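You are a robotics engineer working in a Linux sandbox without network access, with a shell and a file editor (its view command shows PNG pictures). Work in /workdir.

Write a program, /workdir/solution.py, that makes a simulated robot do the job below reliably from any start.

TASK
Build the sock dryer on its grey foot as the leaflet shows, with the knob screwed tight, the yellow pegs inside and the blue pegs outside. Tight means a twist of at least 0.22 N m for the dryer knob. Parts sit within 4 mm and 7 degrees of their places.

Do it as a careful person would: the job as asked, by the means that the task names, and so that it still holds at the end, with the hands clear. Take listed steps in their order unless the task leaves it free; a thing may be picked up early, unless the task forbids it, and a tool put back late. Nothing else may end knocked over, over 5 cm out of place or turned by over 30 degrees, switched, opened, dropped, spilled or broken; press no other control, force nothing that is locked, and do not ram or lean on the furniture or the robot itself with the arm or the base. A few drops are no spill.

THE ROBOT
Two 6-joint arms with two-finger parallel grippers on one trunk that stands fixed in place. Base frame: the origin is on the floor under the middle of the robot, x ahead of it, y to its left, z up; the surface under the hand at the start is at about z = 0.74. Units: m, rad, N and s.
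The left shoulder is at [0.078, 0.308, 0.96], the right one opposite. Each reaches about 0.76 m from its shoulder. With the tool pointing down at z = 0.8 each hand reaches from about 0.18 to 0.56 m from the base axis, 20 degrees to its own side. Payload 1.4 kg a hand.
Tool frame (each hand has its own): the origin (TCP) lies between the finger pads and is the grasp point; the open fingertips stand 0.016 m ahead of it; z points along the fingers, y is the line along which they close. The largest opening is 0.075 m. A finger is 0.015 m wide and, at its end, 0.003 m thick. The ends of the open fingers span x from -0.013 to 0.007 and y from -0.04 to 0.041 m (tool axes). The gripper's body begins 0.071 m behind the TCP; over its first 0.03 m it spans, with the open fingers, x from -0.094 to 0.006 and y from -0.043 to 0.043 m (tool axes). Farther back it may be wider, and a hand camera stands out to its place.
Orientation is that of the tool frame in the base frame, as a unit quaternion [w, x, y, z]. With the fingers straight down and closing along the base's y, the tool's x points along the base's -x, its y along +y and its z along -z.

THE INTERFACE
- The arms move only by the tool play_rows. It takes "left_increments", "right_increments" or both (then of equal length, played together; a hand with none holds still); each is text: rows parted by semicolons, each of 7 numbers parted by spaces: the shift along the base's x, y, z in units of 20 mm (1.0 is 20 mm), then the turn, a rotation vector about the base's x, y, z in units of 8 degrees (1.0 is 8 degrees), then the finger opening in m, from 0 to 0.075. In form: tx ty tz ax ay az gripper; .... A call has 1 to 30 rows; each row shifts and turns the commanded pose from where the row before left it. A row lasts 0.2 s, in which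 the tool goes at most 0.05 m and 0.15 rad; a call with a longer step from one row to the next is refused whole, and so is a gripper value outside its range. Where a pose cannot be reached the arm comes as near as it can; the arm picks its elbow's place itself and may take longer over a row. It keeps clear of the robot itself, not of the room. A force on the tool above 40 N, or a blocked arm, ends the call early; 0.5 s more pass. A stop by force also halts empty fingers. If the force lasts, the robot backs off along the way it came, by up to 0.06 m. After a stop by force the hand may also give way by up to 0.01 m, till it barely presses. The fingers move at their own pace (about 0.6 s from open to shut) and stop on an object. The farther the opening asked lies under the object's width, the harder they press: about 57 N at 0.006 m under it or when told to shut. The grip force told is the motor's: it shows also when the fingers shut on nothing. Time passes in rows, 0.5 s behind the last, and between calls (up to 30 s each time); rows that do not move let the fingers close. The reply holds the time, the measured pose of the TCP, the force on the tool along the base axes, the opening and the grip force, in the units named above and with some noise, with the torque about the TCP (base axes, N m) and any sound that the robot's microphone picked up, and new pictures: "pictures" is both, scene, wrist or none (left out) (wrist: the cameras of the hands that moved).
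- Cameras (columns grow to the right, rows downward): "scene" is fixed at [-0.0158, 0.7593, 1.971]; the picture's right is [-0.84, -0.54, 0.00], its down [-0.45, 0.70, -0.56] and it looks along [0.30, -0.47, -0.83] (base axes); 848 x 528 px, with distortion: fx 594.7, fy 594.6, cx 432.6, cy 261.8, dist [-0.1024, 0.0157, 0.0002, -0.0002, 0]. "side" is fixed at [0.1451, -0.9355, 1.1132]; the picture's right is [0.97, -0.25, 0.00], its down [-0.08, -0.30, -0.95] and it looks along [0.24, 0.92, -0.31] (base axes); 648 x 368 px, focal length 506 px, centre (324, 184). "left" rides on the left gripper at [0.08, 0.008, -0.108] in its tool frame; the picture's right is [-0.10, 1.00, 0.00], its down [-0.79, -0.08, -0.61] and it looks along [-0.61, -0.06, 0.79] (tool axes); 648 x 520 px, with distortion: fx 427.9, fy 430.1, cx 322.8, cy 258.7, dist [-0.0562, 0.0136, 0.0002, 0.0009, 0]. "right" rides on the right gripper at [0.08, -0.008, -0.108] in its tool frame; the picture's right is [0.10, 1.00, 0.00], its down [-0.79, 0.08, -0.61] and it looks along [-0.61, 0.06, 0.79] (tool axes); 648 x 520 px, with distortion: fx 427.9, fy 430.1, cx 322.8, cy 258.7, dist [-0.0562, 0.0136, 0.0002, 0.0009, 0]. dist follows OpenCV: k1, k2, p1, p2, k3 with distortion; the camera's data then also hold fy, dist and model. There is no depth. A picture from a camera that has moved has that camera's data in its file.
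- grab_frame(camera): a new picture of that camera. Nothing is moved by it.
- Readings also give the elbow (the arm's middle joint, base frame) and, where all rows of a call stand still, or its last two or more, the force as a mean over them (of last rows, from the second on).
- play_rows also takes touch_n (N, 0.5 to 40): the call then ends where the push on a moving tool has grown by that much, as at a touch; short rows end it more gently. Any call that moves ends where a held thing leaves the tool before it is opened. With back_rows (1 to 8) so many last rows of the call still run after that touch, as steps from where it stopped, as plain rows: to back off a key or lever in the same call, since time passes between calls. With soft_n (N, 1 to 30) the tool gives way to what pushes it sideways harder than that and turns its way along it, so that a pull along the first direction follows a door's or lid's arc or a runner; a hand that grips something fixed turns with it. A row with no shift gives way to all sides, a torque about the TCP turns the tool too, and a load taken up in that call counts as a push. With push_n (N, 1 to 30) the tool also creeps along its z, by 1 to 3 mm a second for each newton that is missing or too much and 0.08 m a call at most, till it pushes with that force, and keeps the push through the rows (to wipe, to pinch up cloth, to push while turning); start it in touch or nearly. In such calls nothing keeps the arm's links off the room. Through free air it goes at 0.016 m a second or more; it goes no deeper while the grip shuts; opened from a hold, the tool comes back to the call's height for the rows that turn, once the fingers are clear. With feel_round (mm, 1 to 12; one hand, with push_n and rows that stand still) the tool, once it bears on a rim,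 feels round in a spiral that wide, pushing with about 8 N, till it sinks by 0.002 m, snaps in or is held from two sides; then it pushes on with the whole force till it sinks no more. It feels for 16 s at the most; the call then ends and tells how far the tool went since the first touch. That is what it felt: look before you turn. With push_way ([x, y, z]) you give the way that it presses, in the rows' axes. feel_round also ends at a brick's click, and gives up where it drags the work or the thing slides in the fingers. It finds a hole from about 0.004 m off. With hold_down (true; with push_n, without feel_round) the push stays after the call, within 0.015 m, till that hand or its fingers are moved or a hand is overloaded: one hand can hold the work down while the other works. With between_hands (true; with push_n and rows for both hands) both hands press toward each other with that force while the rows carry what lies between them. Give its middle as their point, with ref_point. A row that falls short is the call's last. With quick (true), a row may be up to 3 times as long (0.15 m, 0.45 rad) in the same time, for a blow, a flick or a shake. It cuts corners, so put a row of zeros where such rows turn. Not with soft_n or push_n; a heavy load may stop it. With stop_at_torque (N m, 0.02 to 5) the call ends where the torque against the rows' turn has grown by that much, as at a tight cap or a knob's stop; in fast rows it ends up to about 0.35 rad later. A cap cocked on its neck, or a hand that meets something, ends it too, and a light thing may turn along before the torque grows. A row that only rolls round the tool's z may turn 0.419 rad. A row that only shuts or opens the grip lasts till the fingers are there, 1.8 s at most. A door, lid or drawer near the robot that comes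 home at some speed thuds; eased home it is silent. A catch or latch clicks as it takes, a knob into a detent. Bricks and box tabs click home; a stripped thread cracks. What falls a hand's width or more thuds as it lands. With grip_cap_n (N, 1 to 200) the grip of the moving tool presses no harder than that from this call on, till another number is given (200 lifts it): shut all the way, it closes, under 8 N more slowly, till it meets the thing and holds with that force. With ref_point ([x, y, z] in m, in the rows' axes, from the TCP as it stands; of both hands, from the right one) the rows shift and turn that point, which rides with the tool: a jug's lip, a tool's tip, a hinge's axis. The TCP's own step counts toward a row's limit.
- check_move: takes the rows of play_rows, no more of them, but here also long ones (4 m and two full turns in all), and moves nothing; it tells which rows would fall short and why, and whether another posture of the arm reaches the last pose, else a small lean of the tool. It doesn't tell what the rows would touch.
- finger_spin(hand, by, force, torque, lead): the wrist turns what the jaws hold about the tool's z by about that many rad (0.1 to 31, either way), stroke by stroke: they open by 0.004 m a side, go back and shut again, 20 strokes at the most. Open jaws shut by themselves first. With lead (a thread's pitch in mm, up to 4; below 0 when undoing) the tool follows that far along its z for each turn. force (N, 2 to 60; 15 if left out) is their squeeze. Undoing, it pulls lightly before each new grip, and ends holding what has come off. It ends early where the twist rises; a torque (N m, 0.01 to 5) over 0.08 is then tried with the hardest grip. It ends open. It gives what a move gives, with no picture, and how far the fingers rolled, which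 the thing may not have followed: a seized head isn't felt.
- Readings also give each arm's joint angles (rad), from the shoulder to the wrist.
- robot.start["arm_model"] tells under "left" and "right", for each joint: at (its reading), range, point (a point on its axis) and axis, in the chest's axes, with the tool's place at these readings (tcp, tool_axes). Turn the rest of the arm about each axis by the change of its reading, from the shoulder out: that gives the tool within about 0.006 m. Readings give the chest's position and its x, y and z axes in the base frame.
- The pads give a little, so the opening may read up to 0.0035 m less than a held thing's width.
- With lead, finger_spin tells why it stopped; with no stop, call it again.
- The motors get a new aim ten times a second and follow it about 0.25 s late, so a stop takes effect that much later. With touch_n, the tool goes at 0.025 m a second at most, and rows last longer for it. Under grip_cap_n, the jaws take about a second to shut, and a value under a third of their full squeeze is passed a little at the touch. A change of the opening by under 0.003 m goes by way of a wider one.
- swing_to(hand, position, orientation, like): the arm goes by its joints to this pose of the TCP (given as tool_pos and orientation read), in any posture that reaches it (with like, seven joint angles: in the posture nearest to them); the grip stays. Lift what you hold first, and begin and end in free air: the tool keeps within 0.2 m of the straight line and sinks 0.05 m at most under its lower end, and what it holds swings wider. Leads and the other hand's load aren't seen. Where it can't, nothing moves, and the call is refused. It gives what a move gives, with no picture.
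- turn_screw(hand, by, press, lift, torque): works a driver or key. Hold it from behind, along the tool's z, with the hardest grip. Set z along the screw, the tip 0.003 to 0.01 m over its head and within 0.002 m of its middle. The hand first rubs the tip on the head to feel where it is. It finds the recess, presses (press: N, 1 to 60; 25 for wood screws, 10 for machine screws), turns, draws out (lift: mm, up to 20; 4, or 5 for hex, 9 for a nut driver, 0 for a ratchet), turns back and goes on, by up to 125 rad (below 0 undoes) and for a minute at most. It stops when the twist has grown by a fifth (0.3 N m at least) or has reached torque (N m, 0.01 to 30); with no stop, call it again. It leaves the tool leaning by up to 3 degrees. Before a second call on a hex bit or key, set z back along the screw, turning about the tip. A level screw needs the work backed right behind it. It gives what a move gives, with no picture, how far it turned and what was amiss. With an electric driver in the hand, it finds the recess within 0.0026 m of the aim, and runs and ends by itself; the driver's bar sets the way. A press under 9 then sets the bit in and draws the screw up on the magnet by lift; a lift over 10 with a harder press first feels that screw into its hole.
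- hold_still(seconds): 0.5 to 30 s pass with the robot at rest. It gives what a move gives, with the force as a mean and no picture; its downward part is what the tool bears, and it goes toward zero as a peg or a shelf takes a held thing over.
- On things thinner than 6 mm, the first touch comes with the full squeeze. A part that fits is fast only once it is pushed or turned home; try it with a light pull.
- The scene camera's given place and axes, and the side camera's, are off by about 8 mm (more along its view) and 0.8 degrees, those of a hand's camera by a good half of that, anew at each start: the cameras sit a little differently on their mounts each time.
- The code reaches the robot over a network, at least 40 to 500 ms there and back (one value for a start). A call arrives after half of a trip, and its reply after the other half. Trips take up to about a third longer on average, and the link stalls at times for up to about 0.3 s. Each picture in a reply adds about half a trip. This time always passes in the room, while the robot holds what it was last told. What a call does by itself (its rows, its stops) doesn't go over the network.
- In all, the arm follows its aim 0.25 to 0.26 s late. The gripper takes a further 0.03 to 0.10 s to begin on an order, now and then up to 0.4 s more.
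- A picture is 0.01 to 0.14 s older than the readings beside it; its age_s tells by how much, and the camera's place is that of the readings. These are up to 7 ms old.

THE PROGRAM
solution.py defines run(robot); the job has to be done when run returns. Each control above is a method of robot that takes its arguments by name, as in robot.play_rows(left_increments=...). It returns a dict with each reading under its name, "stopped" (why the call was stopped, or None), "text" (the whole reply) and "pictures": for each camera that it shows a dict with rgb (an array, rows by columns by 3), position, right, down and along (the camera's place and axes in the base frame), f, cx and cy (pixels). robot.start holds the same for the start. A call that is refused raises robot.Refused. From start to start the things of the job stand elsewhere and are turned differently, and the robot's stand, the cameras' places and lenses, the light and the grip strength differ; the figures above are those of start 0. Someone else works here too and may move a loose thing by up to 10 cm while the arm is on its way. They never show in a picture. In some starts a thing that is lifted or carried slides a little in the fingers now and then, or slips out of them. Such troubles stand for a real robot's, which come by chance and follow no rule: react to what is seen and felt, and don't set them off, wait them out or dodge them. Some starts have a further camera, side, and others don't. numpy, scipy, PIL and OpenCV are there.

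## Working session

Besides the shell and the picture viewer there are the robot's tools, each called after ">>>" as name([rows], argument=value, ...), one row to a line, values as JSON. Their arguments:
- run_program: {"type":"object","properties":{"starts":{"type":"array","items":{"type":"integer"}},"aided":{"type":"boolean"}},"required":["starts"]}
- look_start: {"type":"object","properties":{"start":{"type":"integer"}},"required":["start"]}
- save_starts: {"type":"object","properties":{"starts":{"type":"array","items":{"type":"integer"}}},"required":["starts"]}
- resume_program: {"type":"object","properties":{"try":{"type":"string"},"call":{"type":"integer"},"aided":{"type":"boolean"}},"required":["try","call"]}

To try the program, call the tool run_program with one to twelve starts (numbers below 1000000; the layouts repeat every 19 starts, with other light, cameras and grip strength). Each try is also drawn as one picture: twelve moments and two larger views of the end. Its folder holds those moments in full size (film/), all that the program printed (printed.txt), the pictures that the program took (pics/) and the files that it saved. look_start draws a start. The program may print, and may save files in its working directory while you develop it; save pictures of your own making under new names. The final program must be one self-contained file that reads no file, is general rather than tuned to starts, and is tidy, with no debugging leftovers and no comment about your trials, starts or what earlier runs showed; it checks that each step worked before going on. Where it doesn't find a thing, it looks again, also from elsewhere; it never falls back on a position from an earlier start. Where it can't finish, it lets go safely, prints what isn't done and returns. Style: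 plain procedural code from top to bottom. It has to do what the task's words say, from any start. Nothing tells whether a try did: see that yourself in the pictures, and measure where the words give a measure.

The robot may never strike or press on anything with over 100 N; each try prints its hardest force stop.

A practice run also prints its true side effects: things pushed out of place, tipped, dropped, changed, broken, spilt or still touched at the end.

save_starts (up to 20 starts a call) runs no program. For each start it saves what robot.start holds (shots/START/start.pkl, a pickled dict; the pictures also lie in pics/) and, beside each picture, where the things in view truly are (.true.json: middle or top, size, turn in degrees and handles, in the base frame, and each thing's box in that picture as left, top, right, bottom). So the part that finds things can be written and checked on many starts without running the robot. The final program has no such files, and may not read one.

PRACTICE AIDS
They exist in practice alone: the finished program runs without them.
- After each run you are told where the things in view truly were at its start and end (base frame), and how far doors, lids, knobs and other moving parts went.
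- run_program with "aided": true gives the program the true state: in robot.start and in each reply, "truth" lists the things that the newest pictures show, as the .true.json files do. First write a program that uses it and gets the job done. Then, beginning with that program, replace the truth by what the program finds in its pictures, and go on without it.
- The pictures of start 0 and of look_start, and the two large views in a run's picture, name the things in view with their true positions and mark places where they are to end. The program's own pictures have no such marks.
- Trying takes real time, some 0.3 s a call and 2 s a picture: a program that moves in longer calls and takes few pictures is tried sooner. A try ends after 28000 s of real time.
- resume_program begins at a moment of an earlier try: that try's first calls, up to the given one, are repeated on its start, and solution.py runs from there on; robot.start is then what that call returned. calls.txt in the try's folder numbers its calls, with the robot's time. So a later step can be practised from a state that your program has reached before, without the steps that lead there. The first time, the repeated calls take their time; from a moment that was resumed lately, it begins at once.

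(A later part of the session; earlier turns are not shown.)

View /workdir/v/a.png

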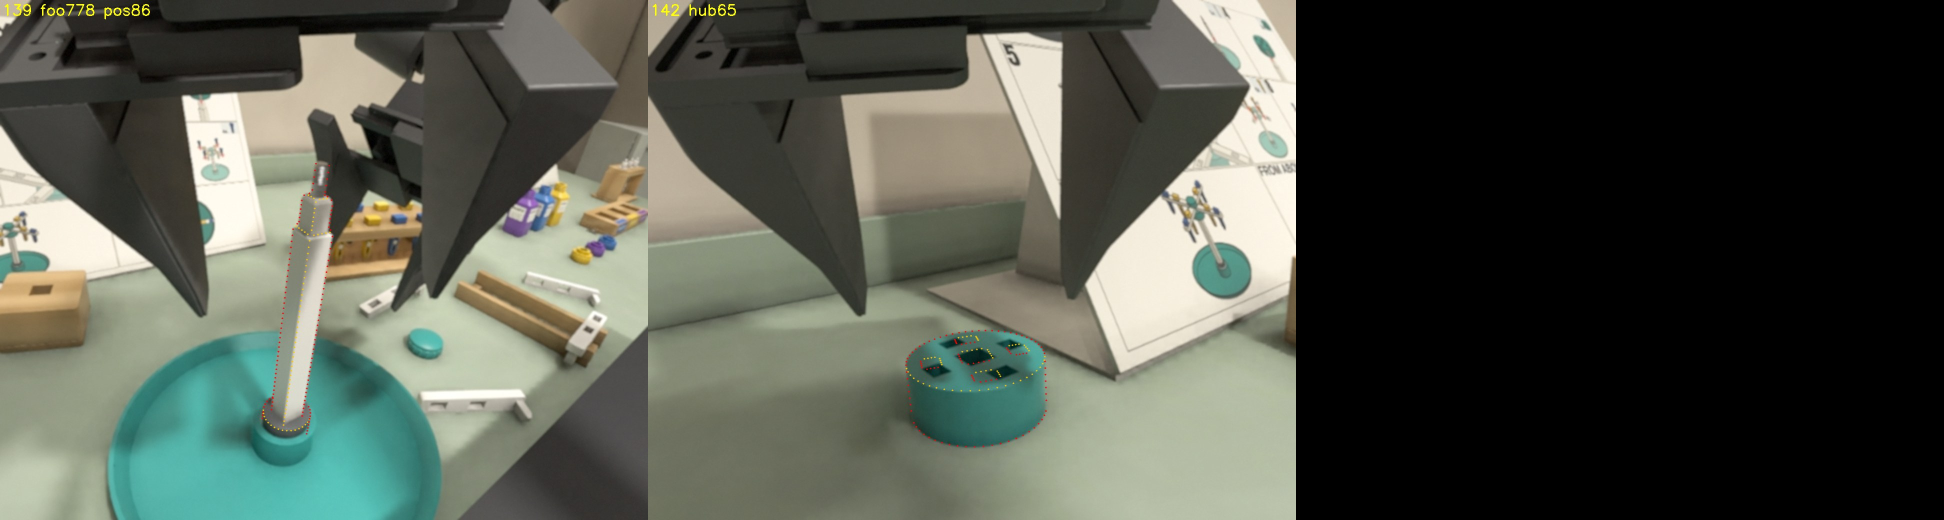

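```bash
cd /workdir && wc -l src/*.py x_dev.py x_lab.py && cat src/10_geom.py src/15_models.py
```

```text
   157 src/10_geom.py
   206 src/15_models.py
   204 src/20_move.py
   241 src/30_vision.py
    86 src/35_calibrate.py
   184 src/40_room.py
   355 src/50_find.py
   223 src/60_plan.py
   525 src/70_handle.py
   299 src/80_job.py
    81 x_dev.py
    34 x_lab.py
  2595 total
"""Builds the sock dryer: dish, post, hub, arms, knob, yellow pegs, blue pegs.

Parts are found with the hand cameras by fitting edge models to the pictures.
Poses are 4x4 matrices in the base frame, in metres; the part drawings are in millimetres.
"""
import itertools

import cv2
import numpy as np
from scipy.sparse.csgraph import dijkstra
from scipy.spatial import ConvexHull

cv2.setNumThreads(1)

TABLE = 0.74
MM = 0.001
DEG = np.pi / 180
UP = np.array([0, 0, 1.0])
NONE = np.zeros(3)
EYE = np.eye(4)


class Trouble(Exception):
    """A step did not work out; the caller may try it another way."""


# ---------------------------------------------------------------- poses

def norm(v):
    return np.linalg.norm(v, axis=-1)


def unit(v):
    v = np.asarray(v, float)
    return v / np.maximum(norm(v), 1e-12)[..., None]


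def shift(x, y=None, z=None):
    p = np.asarray(x, float) if y is None else np.stack(np.broadcast_arrays(x, y, z), -1)
    T = np.zeros(p.shape[:-1] + (4, 4)) + EYE
    T[..., :3, 3] = p
    return T


def turn(axis, angle):
    T = np.zeros(np.shape(angle) + (4, 4)) + EYE
    i, j = (axis + 1) % 3, (axis + 2) % 3
    T[..., i, i] = T[..., j, j] = np.cos(angle)
    T[..., j, i] = np.sin(angle)
    T[..., i, j] = -np.sin(angle)
    return T


def frame(x_axis, y_axis, z_axis, origin):
    T = np.eye(4)
    T[:3] = np.array([x_axis, y_axis, z_axis, origin]).T
    return T


def inv(T):
    out = np.zeros(T.shape) + EYE
    out[..., :3, :3] = np.swapaxes(T[..., :3, :3], -1, -2)
    out[..., :3, 3:] = -out[..., :3, :3] @ T[..., :3, 3:]
    return out


def carry(T, points):
    """Points given in the frame T, in T's parent frame."""
    points = np.asarray(points, float)
    origin = T[..., None, :3, 3] if points.ndim > 1 else T[..., :3, 3]
    return points @ np.swapaxes(T[..., :3, :3], -1, -2) + origin


def delta(x):
    """The pose with the shift x[:3] and the rotation vector x[3:]."""
    T = np.eye(4)
    T[:3, :3] = cv2.Rodrigues(np.array(x[3:6], float))[0]
    T[:3, 3] = x[:3]
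    return T


def twist(T):
    """The reverse of delta."""
    R = T[:3, :3]
    v = 0.5 * np.array([R[2, 1] - R[1, 2], R[0, 2] - R[2, 0], R[1, 0] - R[0, 1]])
    sine, cosine = norm(v), 0.5 * (np.trace(R) - 1)
    if cosine < -0.9:
        return np.r_[T[:3, 3], cv2.Rodrigues(np.ascontiguousarray(R))[0].ravel()]
    return np.r_[T[:3, 3], v * (np.arctan2(sine, cosine) / sine if sine > 1e-9 else 1)]


def blend(A, B, share):
    """The pose that lies this share of the way from A to B."""
    return A @ delta(share * twist(inv(A) @ B))


def heading(T):
    return np.arctan2(T[1, 0], T[0, 0])


def wrap(angle, period=2 * np.pi):
    return (angle + period / 2) % period - period / 2


def pointing(position, yaw, lean):
    """A tool pose with the fingers down, leaning toward the direction yaw."""
    return shift(position) @ turn(2, yaw) @ turn(1, np.pi - np.asarray(lean))


# ---------------------------------------------------------------- the robot's arms

SIDE = {'left': 1, 'right': -1}
OTHER = {'left': 'right', 'right': 'left'}
LOWEST = np.array([-2.583, -1.536, 0.035, -1.536, 0.035, -2.059])
HIGHEST = np.array([3.019, 2.059, 3.054, 1.536, 3.107, 2.059])
WRIST_TO_TCP = shift(0.0444, 0, 0.1661)


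def shoulder(hand):
    return np.array([0.06, 0.3 * SIDE[hand], 0.96])


def links(hand, q):
    """Frames of the upper arm, forearm, wrist link and tool at the joint angles q."""
    s = SIDE[hand]
    upper = shift(shoulder(hand)) @ turn(2, -s * q[..., 0]) @ shift([0.02, 0, 0]) @ turn(1, q[..., 1])
    fore = upper @ shift([0, 0, 0.264]) @ turn(1, q[..., 2])
    wrist = fore @ shift([-0.06, 0, 0.245]) @ turn(1, q[..., 3])
    tool = wrist @ shift([0, 0, 0.0741]) @ turn(0, -s * (q[..., 4] - np.pi / 2)) @ turn(2, -s * q[..., 5])
    return upper, fore, wrist, tool @ WRIST_TO_TCP


def joints(hand, T):
    """Joint angles for the tool poses T; NaN where the arm is too short."""
    s = SIDE[hand]
    w = carry(T, -WRIST_TO_TCP[:3, 3]) - shoulder(hand)
    swing = np.arctan2(w[..., 1], w[..., 0])
    L = turn(2, -swing) @ T
    pitch = np.arctan2(L[..., 0, 2], L[..., 2, 2]) % (2 * np.pi)
    tilt = -np.arcsin(np.clip(L[..., 1, 2], -1, 1))
    M = turn(0, -tilt) @ turn(1, -pitch) @ L
    u = np.hypot(w[..., 0], w[..., 1]) - 0.02 - 0.0741 * np.sin(pitch)
    v = w[..., 2] - 0.0741 * np.cos(pitch)
    a, b = 0.264, np.hypot(0.245, 0.06)
    cosine = (u * u + v * v - a * a - b * b) / (2 * a * b)
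    bend = np.arccos(np.where(np.abs(cosine) < 1, cosine, np.nan))
    q2 = np.arctan2(u, v) - np.arctan2(b * np.sin(bend), a + b * cosine)
    q3 = bend + np.arctan2(0.06, 0.245)
    roll = np.arctan2(M[..., 1, 0], M[..., 0, 0])
    return np.stack([-s * swing, q2, q3, pitch - q2 - q3, np.pi / 2 - s * tilt, -s * roll], -1)


def slack(q):
    """How far the joints are from their limits and from a stretched or folded arm, in rad."""
    room = np.minimum(q - LOWEST, HIGHEST - q).min(-1)
    room = np.minimum(room, np.minimum(0.5 * (q[..., 2] - 0.55), 1.3 - np.abs(q[..., 4] - np.pi / 2)))
    return np.nan_to_num(room, nan=-9)


# ---------------------------------------------------------------- drawings of the parts (mm)
# An edge row holds: point, direction, the normals of its two faces, rounding radius, type, colour.

CONVEX, ROUND, CONCAVE = 0, 1, 2
TEAL, PLAIN, YELLOW, BLUE, WOOD, PURPLE = range(6)
CORNERS = np.array([[1, 1], [-1, 1], [-1, -1], [1, -1.0]])
FACES = np.array([[0, 1, 0], [-1, 0, 0], [0, -1, 0], [1, 0, 0.0]])


def line(a, b, face_a, face_b, count, radius=0, kind=CONVEX):
    a, b = np.array(a, float), np.array(b, float)
    margin = min(1 / norm(b - a), 0.2)
    s = margin + (1 - 2 * margin) * (np.arange(count) + 0.5) / count
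    return np.c_[a + s[:, None] * (b - a), np.tile([*unit(b - a), *unit(face_a), *unit(face_b), radius, kind], (count, 1))]


def circle(r, z, face_a, face_b, count, radius=0, kind=CONVEX):
    """The faces are given as (outward, upward)."""
    angle = (np.arange(count) + 0.5) * 2 * np.pi / count
    out = np.c_[np.cos(angle), np.sin(angle), 0 * angle]
    return np.c_[out * r + UP * z, np.cross(UP, out), unit(out * face_a[0] + UP * face_a[1]),
                 unit(out * face_b[0] + UP * face_b[1]), np.tile([radius, kind], (count, 1))]


def flanks(r, z0, z1, count):
    return np.vstack([line(UP * z0, UP * z1, [s, 0, 0], [s, 0, 0], count, r, ROUND) for s in (1, -1)])


def rectangle(middle, hx, hy, z):
    return np.c_[CORNERS * [hx, hy] + middle, [z] * 4]


def hole(middle, hx, hy, z, up=1, count=5):
    c = rectangle(middle, hx, hy, z)
    return np.vstack([line(c[i], c[(i + 1) % 4], UP * up, -FACES[i], count) for i in range(4)])


def column(levels, counts, bottom=0, top=0, radius=0):
    """Rectangular sections (hx, hy, z) from the bottom up; bottom and top give the points on each end edge."""
    rings = [rectangle((0, 0), hx - radius, hy - radius, z) for hx, hy, z in levels]
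    rings[0][:, 2] += radius
    rings[-1][:, 2] -= radius
    faces = [[np.cross(a[(i + 1) % 4] - a[i], b[i] - a[i]) for i in range(4)] for a, b in zip(rings, rings[1:])]
    rows = []
    for i in range(4):
        rows += [line(a[i], b[i], f[i], f[i - 1], n, radius) for a, b, f, n in zip(rings, rings[1:], faces, counts)]
        rows += [line(rings[k][i], rings[k][(i + 1) % 4], faces[k][i], UP * up, n, radius)
                 for k, up, n in ((0, -1, bottom), (-1, 1, top)) if n]
    return np.vstack(rows)


def hull(points):
    """The bounding planes of a convex solid, in metres."""
    return np.unique(ConvexHull(np.array(points, float)).equations.round(6), axis=0) * [1, 1, 1, MM]


def box(x, y, hx, hy, z0, z1, count):
    edges = column([(hx, hy, z0), (hx, hy, z1)], (3,), count, count)
    edges[:, :2] += x, y
    return edges


def block_corners(block):
    x, y, hx, hy, *levels = block
    angle = np.arange(16) * np.pi / 8
    outline = CORNERS * [hx, hy] + (x, y) if hy > 0 else np.c_[x + hx * np.cos(angle), y + hx * np.sin(angle)]
    return np.array([(*p, z) for p in outline for z in levels])


def make_model(colour, edges, blocks):
    """A block (x, y, hx, hy, z0, z1) is a box; with hy = 0 a drum of radius hx; with hy < 0 a ring with the bore -hy."""
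    rows = np.vstack(edges)
    rows[:, [0, 1, 2, 12]] *= MM
    points = np.vstack([block_corners(b) * MM for b in blocks] or [rows[:, :3]])
    middle = (points.min(0) + points.max(0)) / 2
    return dict(edges=np.c_[rows, np.full(len(rows), colour)], solids=[hull(block_corners(b)) for b in blocks if b[3] >= 0],
                blocks=np.array(blocks, float) * MM, colour=colour, middle=middle, size=norm(points - middle).max())


def joined(model, others):
    """One model made of a model and others, given as (model, pose in the first one's frame)."""
    edges, solids = [model['edges']], list(model['solids'])
    for other, T in others:
        E = other['edges'].copy()
        E[:, :3], E[:, 3:6] = carry(T, E[:, :3]), E[:, 3:6] @ T[:3, :3].T
        flat = E[:, 13] != ROUND
        E[flat, 6:12] = np.c_[E[flat, 6:9] @ T[:3, :3].T, E[flat, 9:12] @ T[:3, :3].T]
        edges.append(E)
        solids += [planes @ inv(T) for planes in other['solids']]
    return dict(model, edges=np.vstack(edges), solids=solids)


def draw_foot():
    return make_model(PLAIN, [circle(66.5, 15, (1, 0), (0, 1), 80, 3.5), circle(17, 52, (1, 0), (0, 1), 36),
                              flanks(17, 18.5, 52, 10), circle(17, 18.5, (1, 0), (0, 1), 24, kind=CONCAVE),
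                              circle(70, 0, (1, 0), (0, -1), 50), hole((0, 0), 8.3, 8.3, 52, count=7)],
                      [(0, 0, 68, 0, 0, 18), (0, 0, 17, 0, 18, 52)])


def ring_solids(bore, r, z0, z1, count):
    piece = [(bore, 0), (bore, 1), (r, 0), (r, 1 / 3), (r, 2 / 3), (r, 1)]
    return [hull([turn(2, (k + s) * 2 * np.pi / count)[:3, 0] * out + UP * z for out, s in piece for z in (z0, z1)])
            for k in range(count)]


def draw_dish():
    model = make_model(TEAL, [circle(118.5, 14, (1, -0.6), (0, 1), 130), circle(106.5, 3.2, (-1, 0.6), (0, 1), 50, kind=CONCAVE),
                              circle(23.15, 26, (1, 0), (0, 1), 50), circle(17.8, 26, (-1, 0), (0, 1), 40),
                              circle(23.15, 3.2, (1, 0), (0, 1), 30, kind=CONCAVE), flanks(23.15, 3.2, 26, 6)],
                       [(0, 0, 23.1, 0, 3, 26), (0, 0, 118, 0, 0, 3), (0, 0, 118.5, -108, 0, 14)])
    return dict(model, solids=ring_solids(18.7, 23.1, 0, 26, 10) + ring_solids(23, 118, 0, 3, 6))


def draw_post():
    return make_model(PLAIN, [column([(6, 6, 0), (8, 8, 2), (8, 8, 177)], (1, 45), 3, 5),
                              column([(6, 6, 177), (6, 6, 194), (4.7, 4.7, 196)], (6, 1), top=3), flanks(3.5, 196, 216, 5)],
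                      [(0, 0, 8, 8, 2, 177), (0, 0, 6, 6, 177, 195), (0, 0, 3.5, 0, 195, 218)])


def draw_hub():
    pockets = [hole((s * 18.1, 0), 3.9, 4.9, 22, count=4) for s in (1, -1)]
    pockets += [hole((0, s * 18.1), 4.9, 3.9, 22, count=4) for s in (1, -1)]
    return make_model(TEAL, [circle(28, 22, (1, 0), (0, 1), 56), circle(28, 0, (1, 0), (0, -1), 56), flanks(28, 0, 22, 7),
                             hole((0, 0), 6.25, 6.25, 22), hole((0, 0), 6.25, 6.25, 0, -1), *pockets], [(0, 0, 28, 0, 0, 22)])


def draw_arm():
    """The origin is where the tenon leaves the bar; x runs outward along the bar."""
    edges = [column([(1.7, 2.4, -20), (3.6, 4.45, -15.7), (3.6, 4.45, 0)], (2, 6), bottom=2)]
    for z, up in ((0, -1), (10, 1)):
        edges += [line([-4, s * 9, z], [99, s * 9, z], UP * up, [0, s, 0], 26) for s in (1, -1)]
        edges += [line([x, -6, z], [x, 6, z], UP * up, [s, 0, 0], 5) for x, s in ((-7, -1), (102, 1))]
        edges += [hole((x * 1000, 0), 8.37, 4.91, z, up) for x in SLOTS]
    edges += [line([x, k * 6, 0], [x, k * 6, 10], [s, 0, 0], [0, k, 0], 4, 3) for x, s in ((-4, -1), (99, 1)) for k in (1, -1)]
    return make_model(PLAIN, edges, [(47.5, 0, 53.7, 9, 0, 10), (0, 0, 3.6, 4.45, -19, 0)])


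def draw_knob():
    return make_model(TEAL, [circle(20, 0, (1, 0), (0, -1), 44), flanks(20, 0, 10.2, 6), circle(18.7, 13.2, (1, 0), (0.3, 1), 44),
                             circle(18.7, 10.2, (1, 0), (1, 0.5), 30, kind=CONCAVE)],
                      [(0, 0, 19.5, 0, 0, 10), (0, 0, 18.2, 0, 10, 13), (0, 0, 7, 0, 13, 17)])


def draw_peg_head(colour):
    return make_model(colour, [column([(11, 7, 0), (11, 7, 12)], (4,), 6, 6, 2.5)], [(0, 0, 10.3, 6.2, 0.8, 11.2)])


def draw_peg(colour):
    """The origin is in the middle of the head's underside; x runs along the head."""
    edges = [draw_peg_head(colour)['edges'][:, :14] / [MM, MM, MM, *[1] * 9, MM, 1],
             column([(2.9, 4.5, -52), (5.65, 4.5, -43.3), (7.75, 4.5, -11), (7.75, 4.5, 0)], (5, 14, 4), bottom=6)]
    edges += [line([-4.8, s * 4.5, -11], [4.8, s * 4.5, -11], [0, s, 0], -UP, 6) for s in (1, -1)]
    return make_model(colour, edges, [(0, 0, 10.3, 6.2, 0.8, 11.2), (0, 0, 7.5, 4.4, -14, 1), (0, 0, 5.6, 4.4, -43, -14),
                                      (0, 0, 2.8, 4.4, -52, -43)])


def draw_stand():
    return make_model(WOOD, [box(0, 0, 105, 42, 54.5, 68, 14), box(0, 0, 105, 53, 0, 7.7, 10)],
                      [(0, 0, 105, 42, 0, 68), (0, 0, 105, 53, 0, 7.7)])


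def draw_rack():
    rails = [(0, s * 30, 90, 5, 0, 23.5) for s in (1, -1)]
    bars = [(s * 83, 0, 5, 25, 0, 8) for s in (1, -1)]
    return make_model(WOOD, [box(*rail, 14) for rail in rails], rails + bars)


def draw_block():
    return make_model(WOOD, [box(0, 0, 35, 35, 0, 45, 10)], [(0, 0, 35, 35, 0, 45)])


def draw_leaflet():
    """The origin is in the middle of its lower edge; it leans back along x."""
    edges = [line([0, -213, 2], [0, 213, 2], [-1, 0, 0.55], -UP, 60)]
    edges += [line([0, s * 213, 2], [82, s * 213, 150], [-1, 0, 0.55], [0, s, 0], 25) for s in (1, -1)]
    steps = ((-3, 0, 40), (18, 40, 90), (45, 90, 160), (83, 160, 280))
    return make_model(PLAIN, edges, [((x + 175) / 2, 0, (175 - x) / 2, 216, z0, z1) for x, z0, z1 in steps])


def draw_fingers(width):
    """The outline of the fingers as their own camera sees it."""
    outline = [(6.16, 24.68, -53.31), (5.94, 7.43, -11.63), (5.73, 2.6, 16.13), (5.21, 0, 15.59),
               (-5.13, 0, 15.62), (-17.66, 0, 1.51), (-45.11, 1.85, -29)]
    edges = []
    for s in (1, -1):
        points = [(x, s * (width / MM / 2 + t), z) for x, t, z in outline]
        edges += [line(a, b, [1, 0, 0], [1, 0, 0], n) for a, b, n in zip(points, points[1:], (20, 14, 3, 5, 10, 10))]
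    return make_model(PLAIN, edges, [])


def gripper_solids(width):
    return [s - np.c_[np.zeros((len(s), 3)), s[:, 1] * side * width / 2] for s, side in zip(GRIPPER, (1, -1, 0))]


FINGER = [(5.7, 0, 16), (5.7, 2.6, 16), (-5.1, 0, 16), (-5.1, 2.6, 16), (6.2, 0, -56), (6.2, 26, -56), (-68, 0, -56), (-68, 26, -56)]
GRIPPER = [hull(np.array(FINGER) * [1, s, 1]) for s in (1, -1)] + [hull(list(itertools.product((-94, 10), (-68, 68), (-55, -90))))]
SLOTS = (0.0441, 0.0841)
STAND_PLACES = [shift([x, y, 0.068]) for y in (-0.024, 0.024) for x in (-0.069, -0.023, 0.023, 0.069)]
STAND_PEGS = ['yellow', 'yellow', 'blue', 'blue', 'blue', 'blue', 'yellow', 'yellow']
POST_IN_BLOCK = shift(UP * 0.006)
MODELS = dict(foot=draw_foot(), dish=draw_dish(), post=draw_post(), hub=draw_hub(), arm=draw_arm(), knob=draw_knob(),
              yellow=draw_peg(YELLOW), blue=draw_peg(BLUE), stand=draw_stand(), rack=draw_rack(), block=draw_block(),
              leaflet=draw_leaflet())
HEADS = dict(yellow=draw_peg_head(YELLOW), blue=draw_peg_head(BLUE))
```

```bash
cd /workdir && cat src/20_move.py src/40_room.py
```

```text
# ---------------------------------------------------------------- moving the hands

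OPEN = 0.075
PLAY = 0.0032
STICTION = np.array([4.5e-3 + PLAY, 9e-3, 8e-3, 7e-3, 7e-3, 6.5e-3])
STIFFNESS = np.array([80, 80, 80, 10, 10, 10.0])
MID_POSTURE = np.array([0.3, 0.3, 1.7, 1.1, 1.57, 0])
# joint zeros, joint gains, joint terms that only turn the tool, tool shift and turn, base shift and turn
ERROR_SIZES = np.repeat([0.015, 0.012, 0.02, 0.002, 0.02, 0.002, 0.01], [6, 6, 6, 3, 3, 3, 3])
CAMERA_MOUNT = {'left': delta([0.0797, 0.0078, -0.1070, -0.4966, -0.5471, 1.6008]),
                'right': delta([0.0799, -0.0076, -0.1077, -0.5338, -0.4835, 1.4153])}

STATE = {}   # the robot and its last reply
HANDS = {}   # for each hand: readings, last command, calibration, what it holds
PARTS = {}   # for each thing on the table: kind, pose, what it rests on


def read_pose(reply, hand):
    w, *v = reply[hand + '_orientation']
    return delta(np.r_[reply[hand + '_tool_pos'], 2 * np.arctan2(norm(v), w) * unit(v)])


def tool_at(hand, q, errors=None):
    """Where the tool truly is when the joints read q. ERROR_SIZES lists the terms."""
    e = HANDS[hand]['errors'] if errors is None else errors
    q = q + e[:6] + e[6:12] * (q - MID_POSTURE)
    T, turned = links(hand, np.array([q, q + e[12:18]]))[3]
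    base = delta(e[24:30])
    T[..., :3, :3] = base[:3, :3] @ turned[..., :3, :3]
    T[..., :3, 3] += base[:3, 3]
    return T @ delta(e[18:24])


def joints_for(hand, T, rounds=3):
    """What the joints read when the tool truly is at T."""
    read = T @ inv(tool(hand)) @ links(hand, HANDS[hand]['q'])[3]
    for _ in range(rounds - 1):
        read = read @ inv(tool_at(hand, joints(hand, read))) @ T
    return joints(hand, read)


def tool(hand):
    return tool_at(hand, HANDS[hand]['q'])


def take_reading(hand, read):
    """The first joint has play: the arm follows its motor only once that is taken up."""
    H = HANDS[hand]
    H['motors'] = read
    H['q'] = np.r_[np.clip(H['turned_at'], read[0] - PLAY, read[0] + PLAY), read[1:]]
    H['turned_at'] = H['q'][0]
    if H['holds']:
        PARTS[H['holds']]['T'] = tool(hand) @ H['grasp']


def take_reply(reply):
    STATE['reply'] = reply
    for hand, H in HANDS.items():
        read = joints(hand, read_pose(reply, hand))
        take_reading(hand, read if np.isfinite(read).all() else np.delete(reply[hand + '_joint angles'], 2))
        H['width'] = reply[hand + '_gripper_width']


def set_up(robot):
    PARTS.clear()
    STATE.clear()
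    STATE.update(robot=robot, sightings=[], absent=[], random=np.random.default_rng(1))
    for hand in SIDE:
        HANDS[hand] = dict(sent=read_pose(robot.start, hand), sag=np.array([1, -2.5, -2.5, 0, 1, 1]) * 1e-3,
                           turned_at=robot.start[hand + '_joint angles'][0], errors=np.zeros(len(ERROR_SIZES)),
                           mount=CAMERA_MOUNT[hand], opening=OPEN, holds=None)
    take_reply(robot.start)


def commands(hand, path, idle):
    """Poses to command so that the sticky joints follow the path, and each joint's last direction."""
    H = HANDS[hand]
    lead = np.zeros(6) if idle else (joints(hand, H['sent']) - H['q'] - H['sag']) / STICTION
    lead = np.clip(np.nan_to_num(lead), -1, 1)
    aims = []
    for before, q in zip([H['q'], *path], path):
        lead = np.clip(lead + (q - before) / 1e-3, -1, 1)
        aims.append(q + H['sag'] + STICTION * lead)
    return links(hand, np.clip(aims, LOWEST + 0.005, HIGHEST - 0.005))[3], lead


def rows_between(poses, openings):
    steps = [np.r_[b[:3, 3] - a[:3, 3], twist(b @ inv(a))[3:]] for a, b in zip(poses, poses[1:])]
    return np.c_[np.array(steps) / np.repeat([0.02, 8 * DEG], 3), openings]


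def send(poses, **options):
    """Plays the commanded poses of one or both hands; returns why the robot stopped, or None."""
    tables = {h: rows_between([HANDS[h]['sent'], *P], [HANDS[h]['opening']] * len(P)) for h, P in poses.items()}
    size = np.max([np.maximum(norm(t[:, :3]) / 2.4, norm(t[:, 3:6]) / 1.05) for t in tables.values()], 0)
    pieces = size.astype(int) + 1
    for t in tables.values():
        t[:, :6] /= pieces[:, None]
    tables = {h: np.repeat(t, pieces, 0) for h, t in tables.items()}
    for first in range(0, pieces.sum(), 30):
        rows = {h + '_increments': ';'.join(' '.join('%.5f' % v for v in row) for row in t[first:first + 30])
                for h, t in tables.items()}
        reply = STATE['robot'].play_rows(pictures='none', **rows, **options)
        take_reply(reply)
        stopped = reply['stopped'] or 'out of reach' in reply['text'] and 'the arm fell short'
        for hand, t in tables.items():
            H = HANDS[hand]
            for row in t[first:first + 30]:
                H['sent'] = shift(H['sent'][:3, 3] + 0.02 * row[:3]) @ delta(np.r_[0, 0, 0, 8 * DEG * row[3:6]]) @ shift(-H['sent'][:3, 3]) @ H['sent']
            if stopped:
                H['sent'] = read_pose(reply, hand) if reply['stopped'] else links(hand, H['q'] + H['sag'])[3]
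        for hand, H in HANDS.items():
            if has_slipped(hand):
                raise Trouble('the %s slipped out of the %s hand' % (H['holds'], hand))
        if stopped:
            return stopped
    return None


def has_slipped(hand):
    H = HANDS[hand]
    return H['holds'] and H['opening'] == 0 and H['width'] < H['held_width'] - 0.005


def follow(paths, free=True, **options):
    """Follows joint paths, one row a point. In free air it learns how far the joints sag."""
    count = max(len(path) for path in paths.values())
    plans = {h: commands(h, [*path, *[path[-1]] * (count - len(path))], False) for h, path in paths.items()}
    for hand, path in paths.items():
        swing = np.r_[HANDS[hand]['q'][0], np.array(path)[:, 0]]
        moving = np.nonzero(np.abs(np.diff(swing)) > 1e-6)[0]
        turns = np.nonzero(np.diff(np.sign(np.diff(swing)[moving])))[0]
        HANDS[hand]['turned_at'] = swing[moving[turns[-1] + 1] if len(turns) else 0]
    stopped = send({h: plan[0] for h, plan in plans.items()}, **options)
    if free and not stopped:
        for hand, (_, lead) in plans.items():
            miss = np.clip(paths[hand][-1] - HANDS[hand]['q'], -0.015, 0.015)
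            HANDS[hand]['sag'] = np.clip(HANDS[hand]['sag'] + 0.5 * miss * (np.abs(lead) > 0.9), -0.035, 0.035)
    return stopped


def paced(hand, corners, step=0.035):
    """A joint path through the corners, in rows that start and end gently."""
    corners = np.array(corners)
    fine = np.vstack([np.linspace(a, b, 8, endpoint=False) for a, b in zip(corners, corners[1:])] + [corners[-1]])
    moves = rows_between(links(hand, fine)[3], np.zeros(len(fine) - 1))
    cost = np.max([norm(moves[:, :3]) * 0.02 / step, norm(moves[:, 3:6]) * 1.15,
                   np.abs(np.diff(fine, axis=0)).max(1) / 0.16], 0)
    clock = np.r_[0, np.cumsum(cost + 1e-9)]
    rows = int(clock[-1]) + 3
    speed = np.minimum(np.minimum(np.arange(rows) + 1, 0.6 * (rows - np.arange(rows))), 2.0)
    times = np.cumsum(speed) / speed.sum() * clock[-1]
    return np.array([np.interp(times, clock, fine[:, j]) for j in range(6)]).T


def straight(hand, goal, start=None, step=0.01):
    """Joint angles along the straight line to the goal."""
    start = tool(hand) if start is None else start
    way = twist(inv(start) @ goal)
    count = int(max(norm(way[:3]) / step, norm(way[3:]) / 0.08)) + 1
    return joints_for(hand, np.array([start @ delta(way * s) for s in np.linspace(0, 1, count + 1)]))


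def slide_to(hand, goal, step=0.012, free=True):
    """Moves the tool along a straight line."""
    path = straight(hand, goal)
    if slack(path[1:]).min() < -0.02:
        raise Trouble('out of reach')
    return follow({hand: paced(hand, path, step)}, free)


def settle(hand, goal, within=0.7 * MM, tip=(0, 0, 0), tries=4):
    """Nudges the tool till the point tip (tool frame) is where the goal puts it."""
    for _ in range(tries):
        now = tool(hand)
        if norm(carry(now, tip) - carry(goal, tip)) < within and norm(twist(inv(now) @ goal)[3:]) < 0.6 * DEG:
            return
        path = straight(hand, goal, step=0.004)[1:]
        if slack(path).min() < -0.02:
            raise Trouble('out of reach')
        if follow({hand: [*path, path[-1]]}):
            return


def lead_for(hand, force, point):
    """How far the aims must lead the soft joints for the tool to push at that point with this force."""
    T = tool_at(hand, HANDS[hand]['q'] + np.vstack([np.zeros(6), np.eye(6) * 1e-5]))
    moves = carry(T[1:] @ inv(T[0]), point) - point
    return moves @ force / 1e-5 / STIFFNESS


def relax(hand, opening=None):
    """Takes the arm's push off whatever it touches; then sets the fingers, if an opening is given."""
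    rest = commands(hand, [HANDS[hand]['q']], True)[0]
    send({hand: rest})
    if opening is not None:
        fingers(hand, opening)


def fingers(hand, opening, **options):
    HANDS[hand]['opening'] = float(np.clip(opening, 0, OPEN))
    send({hand: [HANDS[hand]['sent']]}, **options)


# ---------------------------------------------------------------- keeping clear of things
# The hand and what it holds are balls (x, y, z, radius); all else is blocks.

FINGER_ROWS = [(14.5, -5.5, 5, 1.5), (9, -10.5, 4.3, 2), (2, -15, 3.7, 2.6), (-6, -22, 3, 3.3), (-15, -29, 2, 4.5),
               (-26, -38, 0, 6.8), (-39, -52, -3, 9.5), (-54, -74, -6, 12.5)]
FINGER_BALLS = [(x, s * r, z, r) for s in (1, -1) for z, a, b, r in FINGER_ROWS for x in np.linspace(a, b, 4)]
BODY_BALLS = [(x, y, -75, 15) for x in (-74, -54, -34, -14) for y in (-36, -12, 12, 36)]
BODY_BALLS += [(-44, 0, -112, 48), (-44, 0, -165, 46), (82, 0, -118, 24), (48, 0, -118, 18), (17, 0, -113, 20)]
HAND_BALLS = np.array(FINGER_BALLS + BODY_BALLS) * MM
FINGER_SIDES = np.r_[np.sign(HAND_BALLS[:len(FINGER_BALLS), 1]), np.zeros(len(BODY_BALLS))]
FOREARM_BALLS = np.outer(np.linspace(0, 1, 6), [-0.06, 0, 0.245])
MOTOR_BALLS = np.array([(-0.072, 0, 0.078), (-0.068, 0, 0.04), (-0.035, 0, 0.035)])
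ABOVE_GRIPPER = slice(len(HAND_BALLS) - 5, None)
# the table, the wall, the robot's plate, column and shoulders, and the neighbours' things to the left and right
ROOM = np.array([(500, 0, 600, 1500, 500, 740), (1040, 0, 200, 1500, 500, 1800), TRUNK, (0, 0, 60, 0, 800, 1800),
                 (60, 300, 55, 0, 800, 1000), (60, -300, 55, 0, 800, 1000), (500, 950, 600, 300, 500, 800),
                 (500, -910, 600, 300, 500, 840)]) * MM
HOME = {hand: pointing([0.24, 0.46 * s, 0.97], 35 * DEG * s, 0) for hand, s in SIDE.items()}


def stuffing(model):
    """Balls that fill a model."""
    if 'balls' not in model:
        balls = []
        for x, y, hx, hy, z0, z1 in model['blocks']:
            half = np.array([hx, hy if hy > 0 else hx, (z1 - z0) / 2])
            r = min(half.min(), 0.008)
            pitch = max(1.5 * r, 0.17 * min(half[:2]))
            grid = np.stack(np.meshgrid(*[np.linspace(r - h, h - r, int(np.ceil(2 * (h - r) / pitch - 0.2)) + 1)
                                          for h in half]), -1).reshape(-1, 3)
            if hy <= 0:
                out = norm(grid[:, :2])
                grid = (grid * np.c_[np.tile(np.minimum(1, (hx - r) / (out + 1e-9))[:, None], 2), np.ones(len(out))])[out >= -hy]
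            balls.append(np.c_[grid + [x, y, (z0 + z1) / 2], np.full(len(grid), r)])
        model['balls'] = np.vstack(balls)
    return model['balls']


def gripper_balls(T, opening):
    """Centres and radii of the gripper's balls at the tool poses T."""
    spread = np.multiply.outer(np.asarray(opening) / 2, FINGER_SIDES)[..., None] * [0, 1, 0]
    return carry(T, HAND_BALLS[:, :3] + spread), HAND_BALLS[:, 3]


def load_balls(name, T):
    balls = stuffing(PARTS[name]['model'])
    return carry(T, balls[:, :3]), balls[:, 3]


def together(*sets):
    return np.concatenate([s[0] for s in sets], -2), np.concatenate([s[1] for s in sets])


def arm_balls(hand, q, T, opening):
    _, fore, wrist, _ = links(hand, q)
    return together(gripper_balls(T, opening), (carry(fore, FOREARM_BALLS), np.full(len(FOREARM_BALLS), 0.05)),
                    (carry(wrist, MOTOR_BALLS), np.full(len(MOTOR_BALLS), 0.037)))


def present_balls(hand, q):
    """The arm at the joint angles q, with its present opening and load."""
    H, T = HANDS[hand], tool_at(hand, q)
    balls = arm_balls(hand, q, T, H['width'])
    return together(balls, load_balls(H['holds'], T @ H['grasp'])) if H['holds'] else balls


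def block_distance(blocks, points):
    best = np.full(points.shape[:-1], 9.0)
    for x, y, hx, hy, z0, z1 in blocks:
        dx, dy, c = points[..., 0] - x, points[..., 1] - y, np.abs(points[..., 2] - (z0 + z1) / 2) - (z1 - z0) / 2
        if hy > 0:
            a, b = np.abs(dx) - hx, np.abs(dy) - hy
        else:
            a = np.hypot(dx, dy) - hx
            b = -hy - hx - a if hy < 0 else a * 0 - 1
        outside = np.sqrt(np.maximum(a, 0) ** 2 + np.maximum(b, 0) ** 2 + np.maximum(c, 0) ** 2)
        best = np.minimum(best, outside + np.minimum(np.maximum(np.maximum(a, b), c), 0))
    return best


def gap_to(balls, model, T):
    """For each pose, the gap between the balls and a thing; gaps over 5 cm all count the same."""
    centres, radii = balls
    gaps = np.full(centres.shape[:-1], 0.05)
    near = ((centres - carry(T, model['middle'])) ** 2).sum(-1) < (model['size'] + 0.05 + radii) ** 2
    if near.any():
        gaps[near] = block_distance(model['blocks'], carry(inv(T), centres[near])) - np.broadcast_to(radii, near.shape)[near]
    return np.minimum(gaps.min(-1), 0.05)


def gap_between(balls, others):
    """The same for two sets of balls."""
    (a, ra), (b, rb) = balls, others
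    square = (a * a).sum(-1)[..., :, None] + (b * b).sum(-1)[..., None, :] - 2 * a @ np.swapaxes(b, -1, -2)
    return np.minimum((np.sqrt(np.maximum(square, 0)) - ra[:, None] - rb).min((-1, -2)), 0.05)


def clearance(balls, ignore=(), room=ROOM):
    gaps = [gap_to(balls, part['model'], part['T']) for name, part in PARTS.items()
            if name not in ignore and part['state'] != 'held']
    return np.min(gaps + [(block_distance(room, balls[0]) - balls[1]).min(-1, initial=0.05)], 0)


def gap_to_other_hand(hand, balls):
    """The robot wants more room between its own arms than the balls say."""
    return gap_between(balls, present_balls(OTHER[hand], HANDS[OTHER[hand]]['q'])) - 0.004


def travel_gap(hand, q):
    balls = present_balls(hand, q)
    return np.minimum(clearance(balls), gap_to_other_hand(hand, balls))


def route(hand, goal, margin):
    """Corners of a free joint path to the goal, from a road map whose edges are checked when needed."""
    ends = np.array([HANDS[hand]['q'], goal])
    end_gaps, end_places = travel_gap(hand, ends), tool_at(hand, ends)[:, :3, 3]

    def free(q):
        away = norm(tool_at(hand, q)[:, None, :3, 3] - end_places)
        return travel_gap(hand, q) >= np.minimum(margin, (end_gaps - 0.0015 + 8 * margin * away).min(1))

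    def open_way(a, b):
        return free(np.linspace(a, b, int(np.abs((b - a) * JOINT_REACH).sum() / 0.014) + 3)).all()

    if open_way(*ends):
        return list(ends)
    random = STATE['random']
    nodes = ends[0] + np.clip(random.uniform(-0.3, 1.3, (260, 1)), 0, 1) * (ends[1] - ends[0])
    nodes += random.normal(size=(260, 6)) * [0.3, 0.3, 0.3, 0.35, 0.2, 0.2] * random.uniform(0.1, 1.6, (260, 1))
    nodes = nodes[slack(nodes) > 0.04]
    nodes = np.vstack([ends, nodes[free(nodes)]])
    lengths = norm((nodes[:, None] - nodes) * JOINT_REACH) + 0.04
    passed = set()
    for _ in range(250):
        total, before = dijkstra(lengths, indices=1, return_predecessors=True)
        if total[0] > 50:
            return None
        way = [0]
        while way[-1] != 1:
            way.append(before[way[-1]])
        for a, b in zip(way, way[1:]):
            if (a, b) not in passed and not open_way(nodes[a], nodes[b]):
                lengths[a, b] = lengths[b, a] = 99
                break
            passed.add((a, b))
        else:
            return list(nodes[way])
    return None


def travel(hand, T, may_park=True):
    """Takes the tool to the pose T by a free way; an idle hand that is in the way is parked first."""
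    goal, other = joints_for(hand, T), OTHER[hand]
    if slack(goal) < 0:
        raise Trouble('out of reach')
    may_park = may_park and not HANDS[other]['holds'] and not parked(other)
    corners = None
    if not may_park or gap_to_other_hand(hand, present_balls(hand, goal)) > 0.012:
        corners = route(hand, goal, 0.022)
    if corners is None and may_park:
        park(other)
    for margin in (0.022, 0.012, 0.005):
        corners = corners or route(hand, goal, margin)
    if corners is None:
        raise Trouble('no free way')
    legs = [paced(hand, leg, 0.026 if HANDS[hand]['holds'] else 0.036) for leg in zip(corners, corners[1:])]
    stopped = follow({hand: np.vstack([np.vstack([leg, leg[-1]]) for leg in legs])})
    if stopped:
        raise Trouble('stopped on the way: %s' % stopped)


def parked(hand):
    return norm(tool(hand)[:3, 3] - HOME[hand][:3, 3]) < 0.03


def park(hand):
    if not parked(hand):
        travel(hand, HOME[hand], may_park=False)


JOINT_REACH = np.array([0.45, 0.45, 0.4, 0.3, 0.22, 0.12])
```

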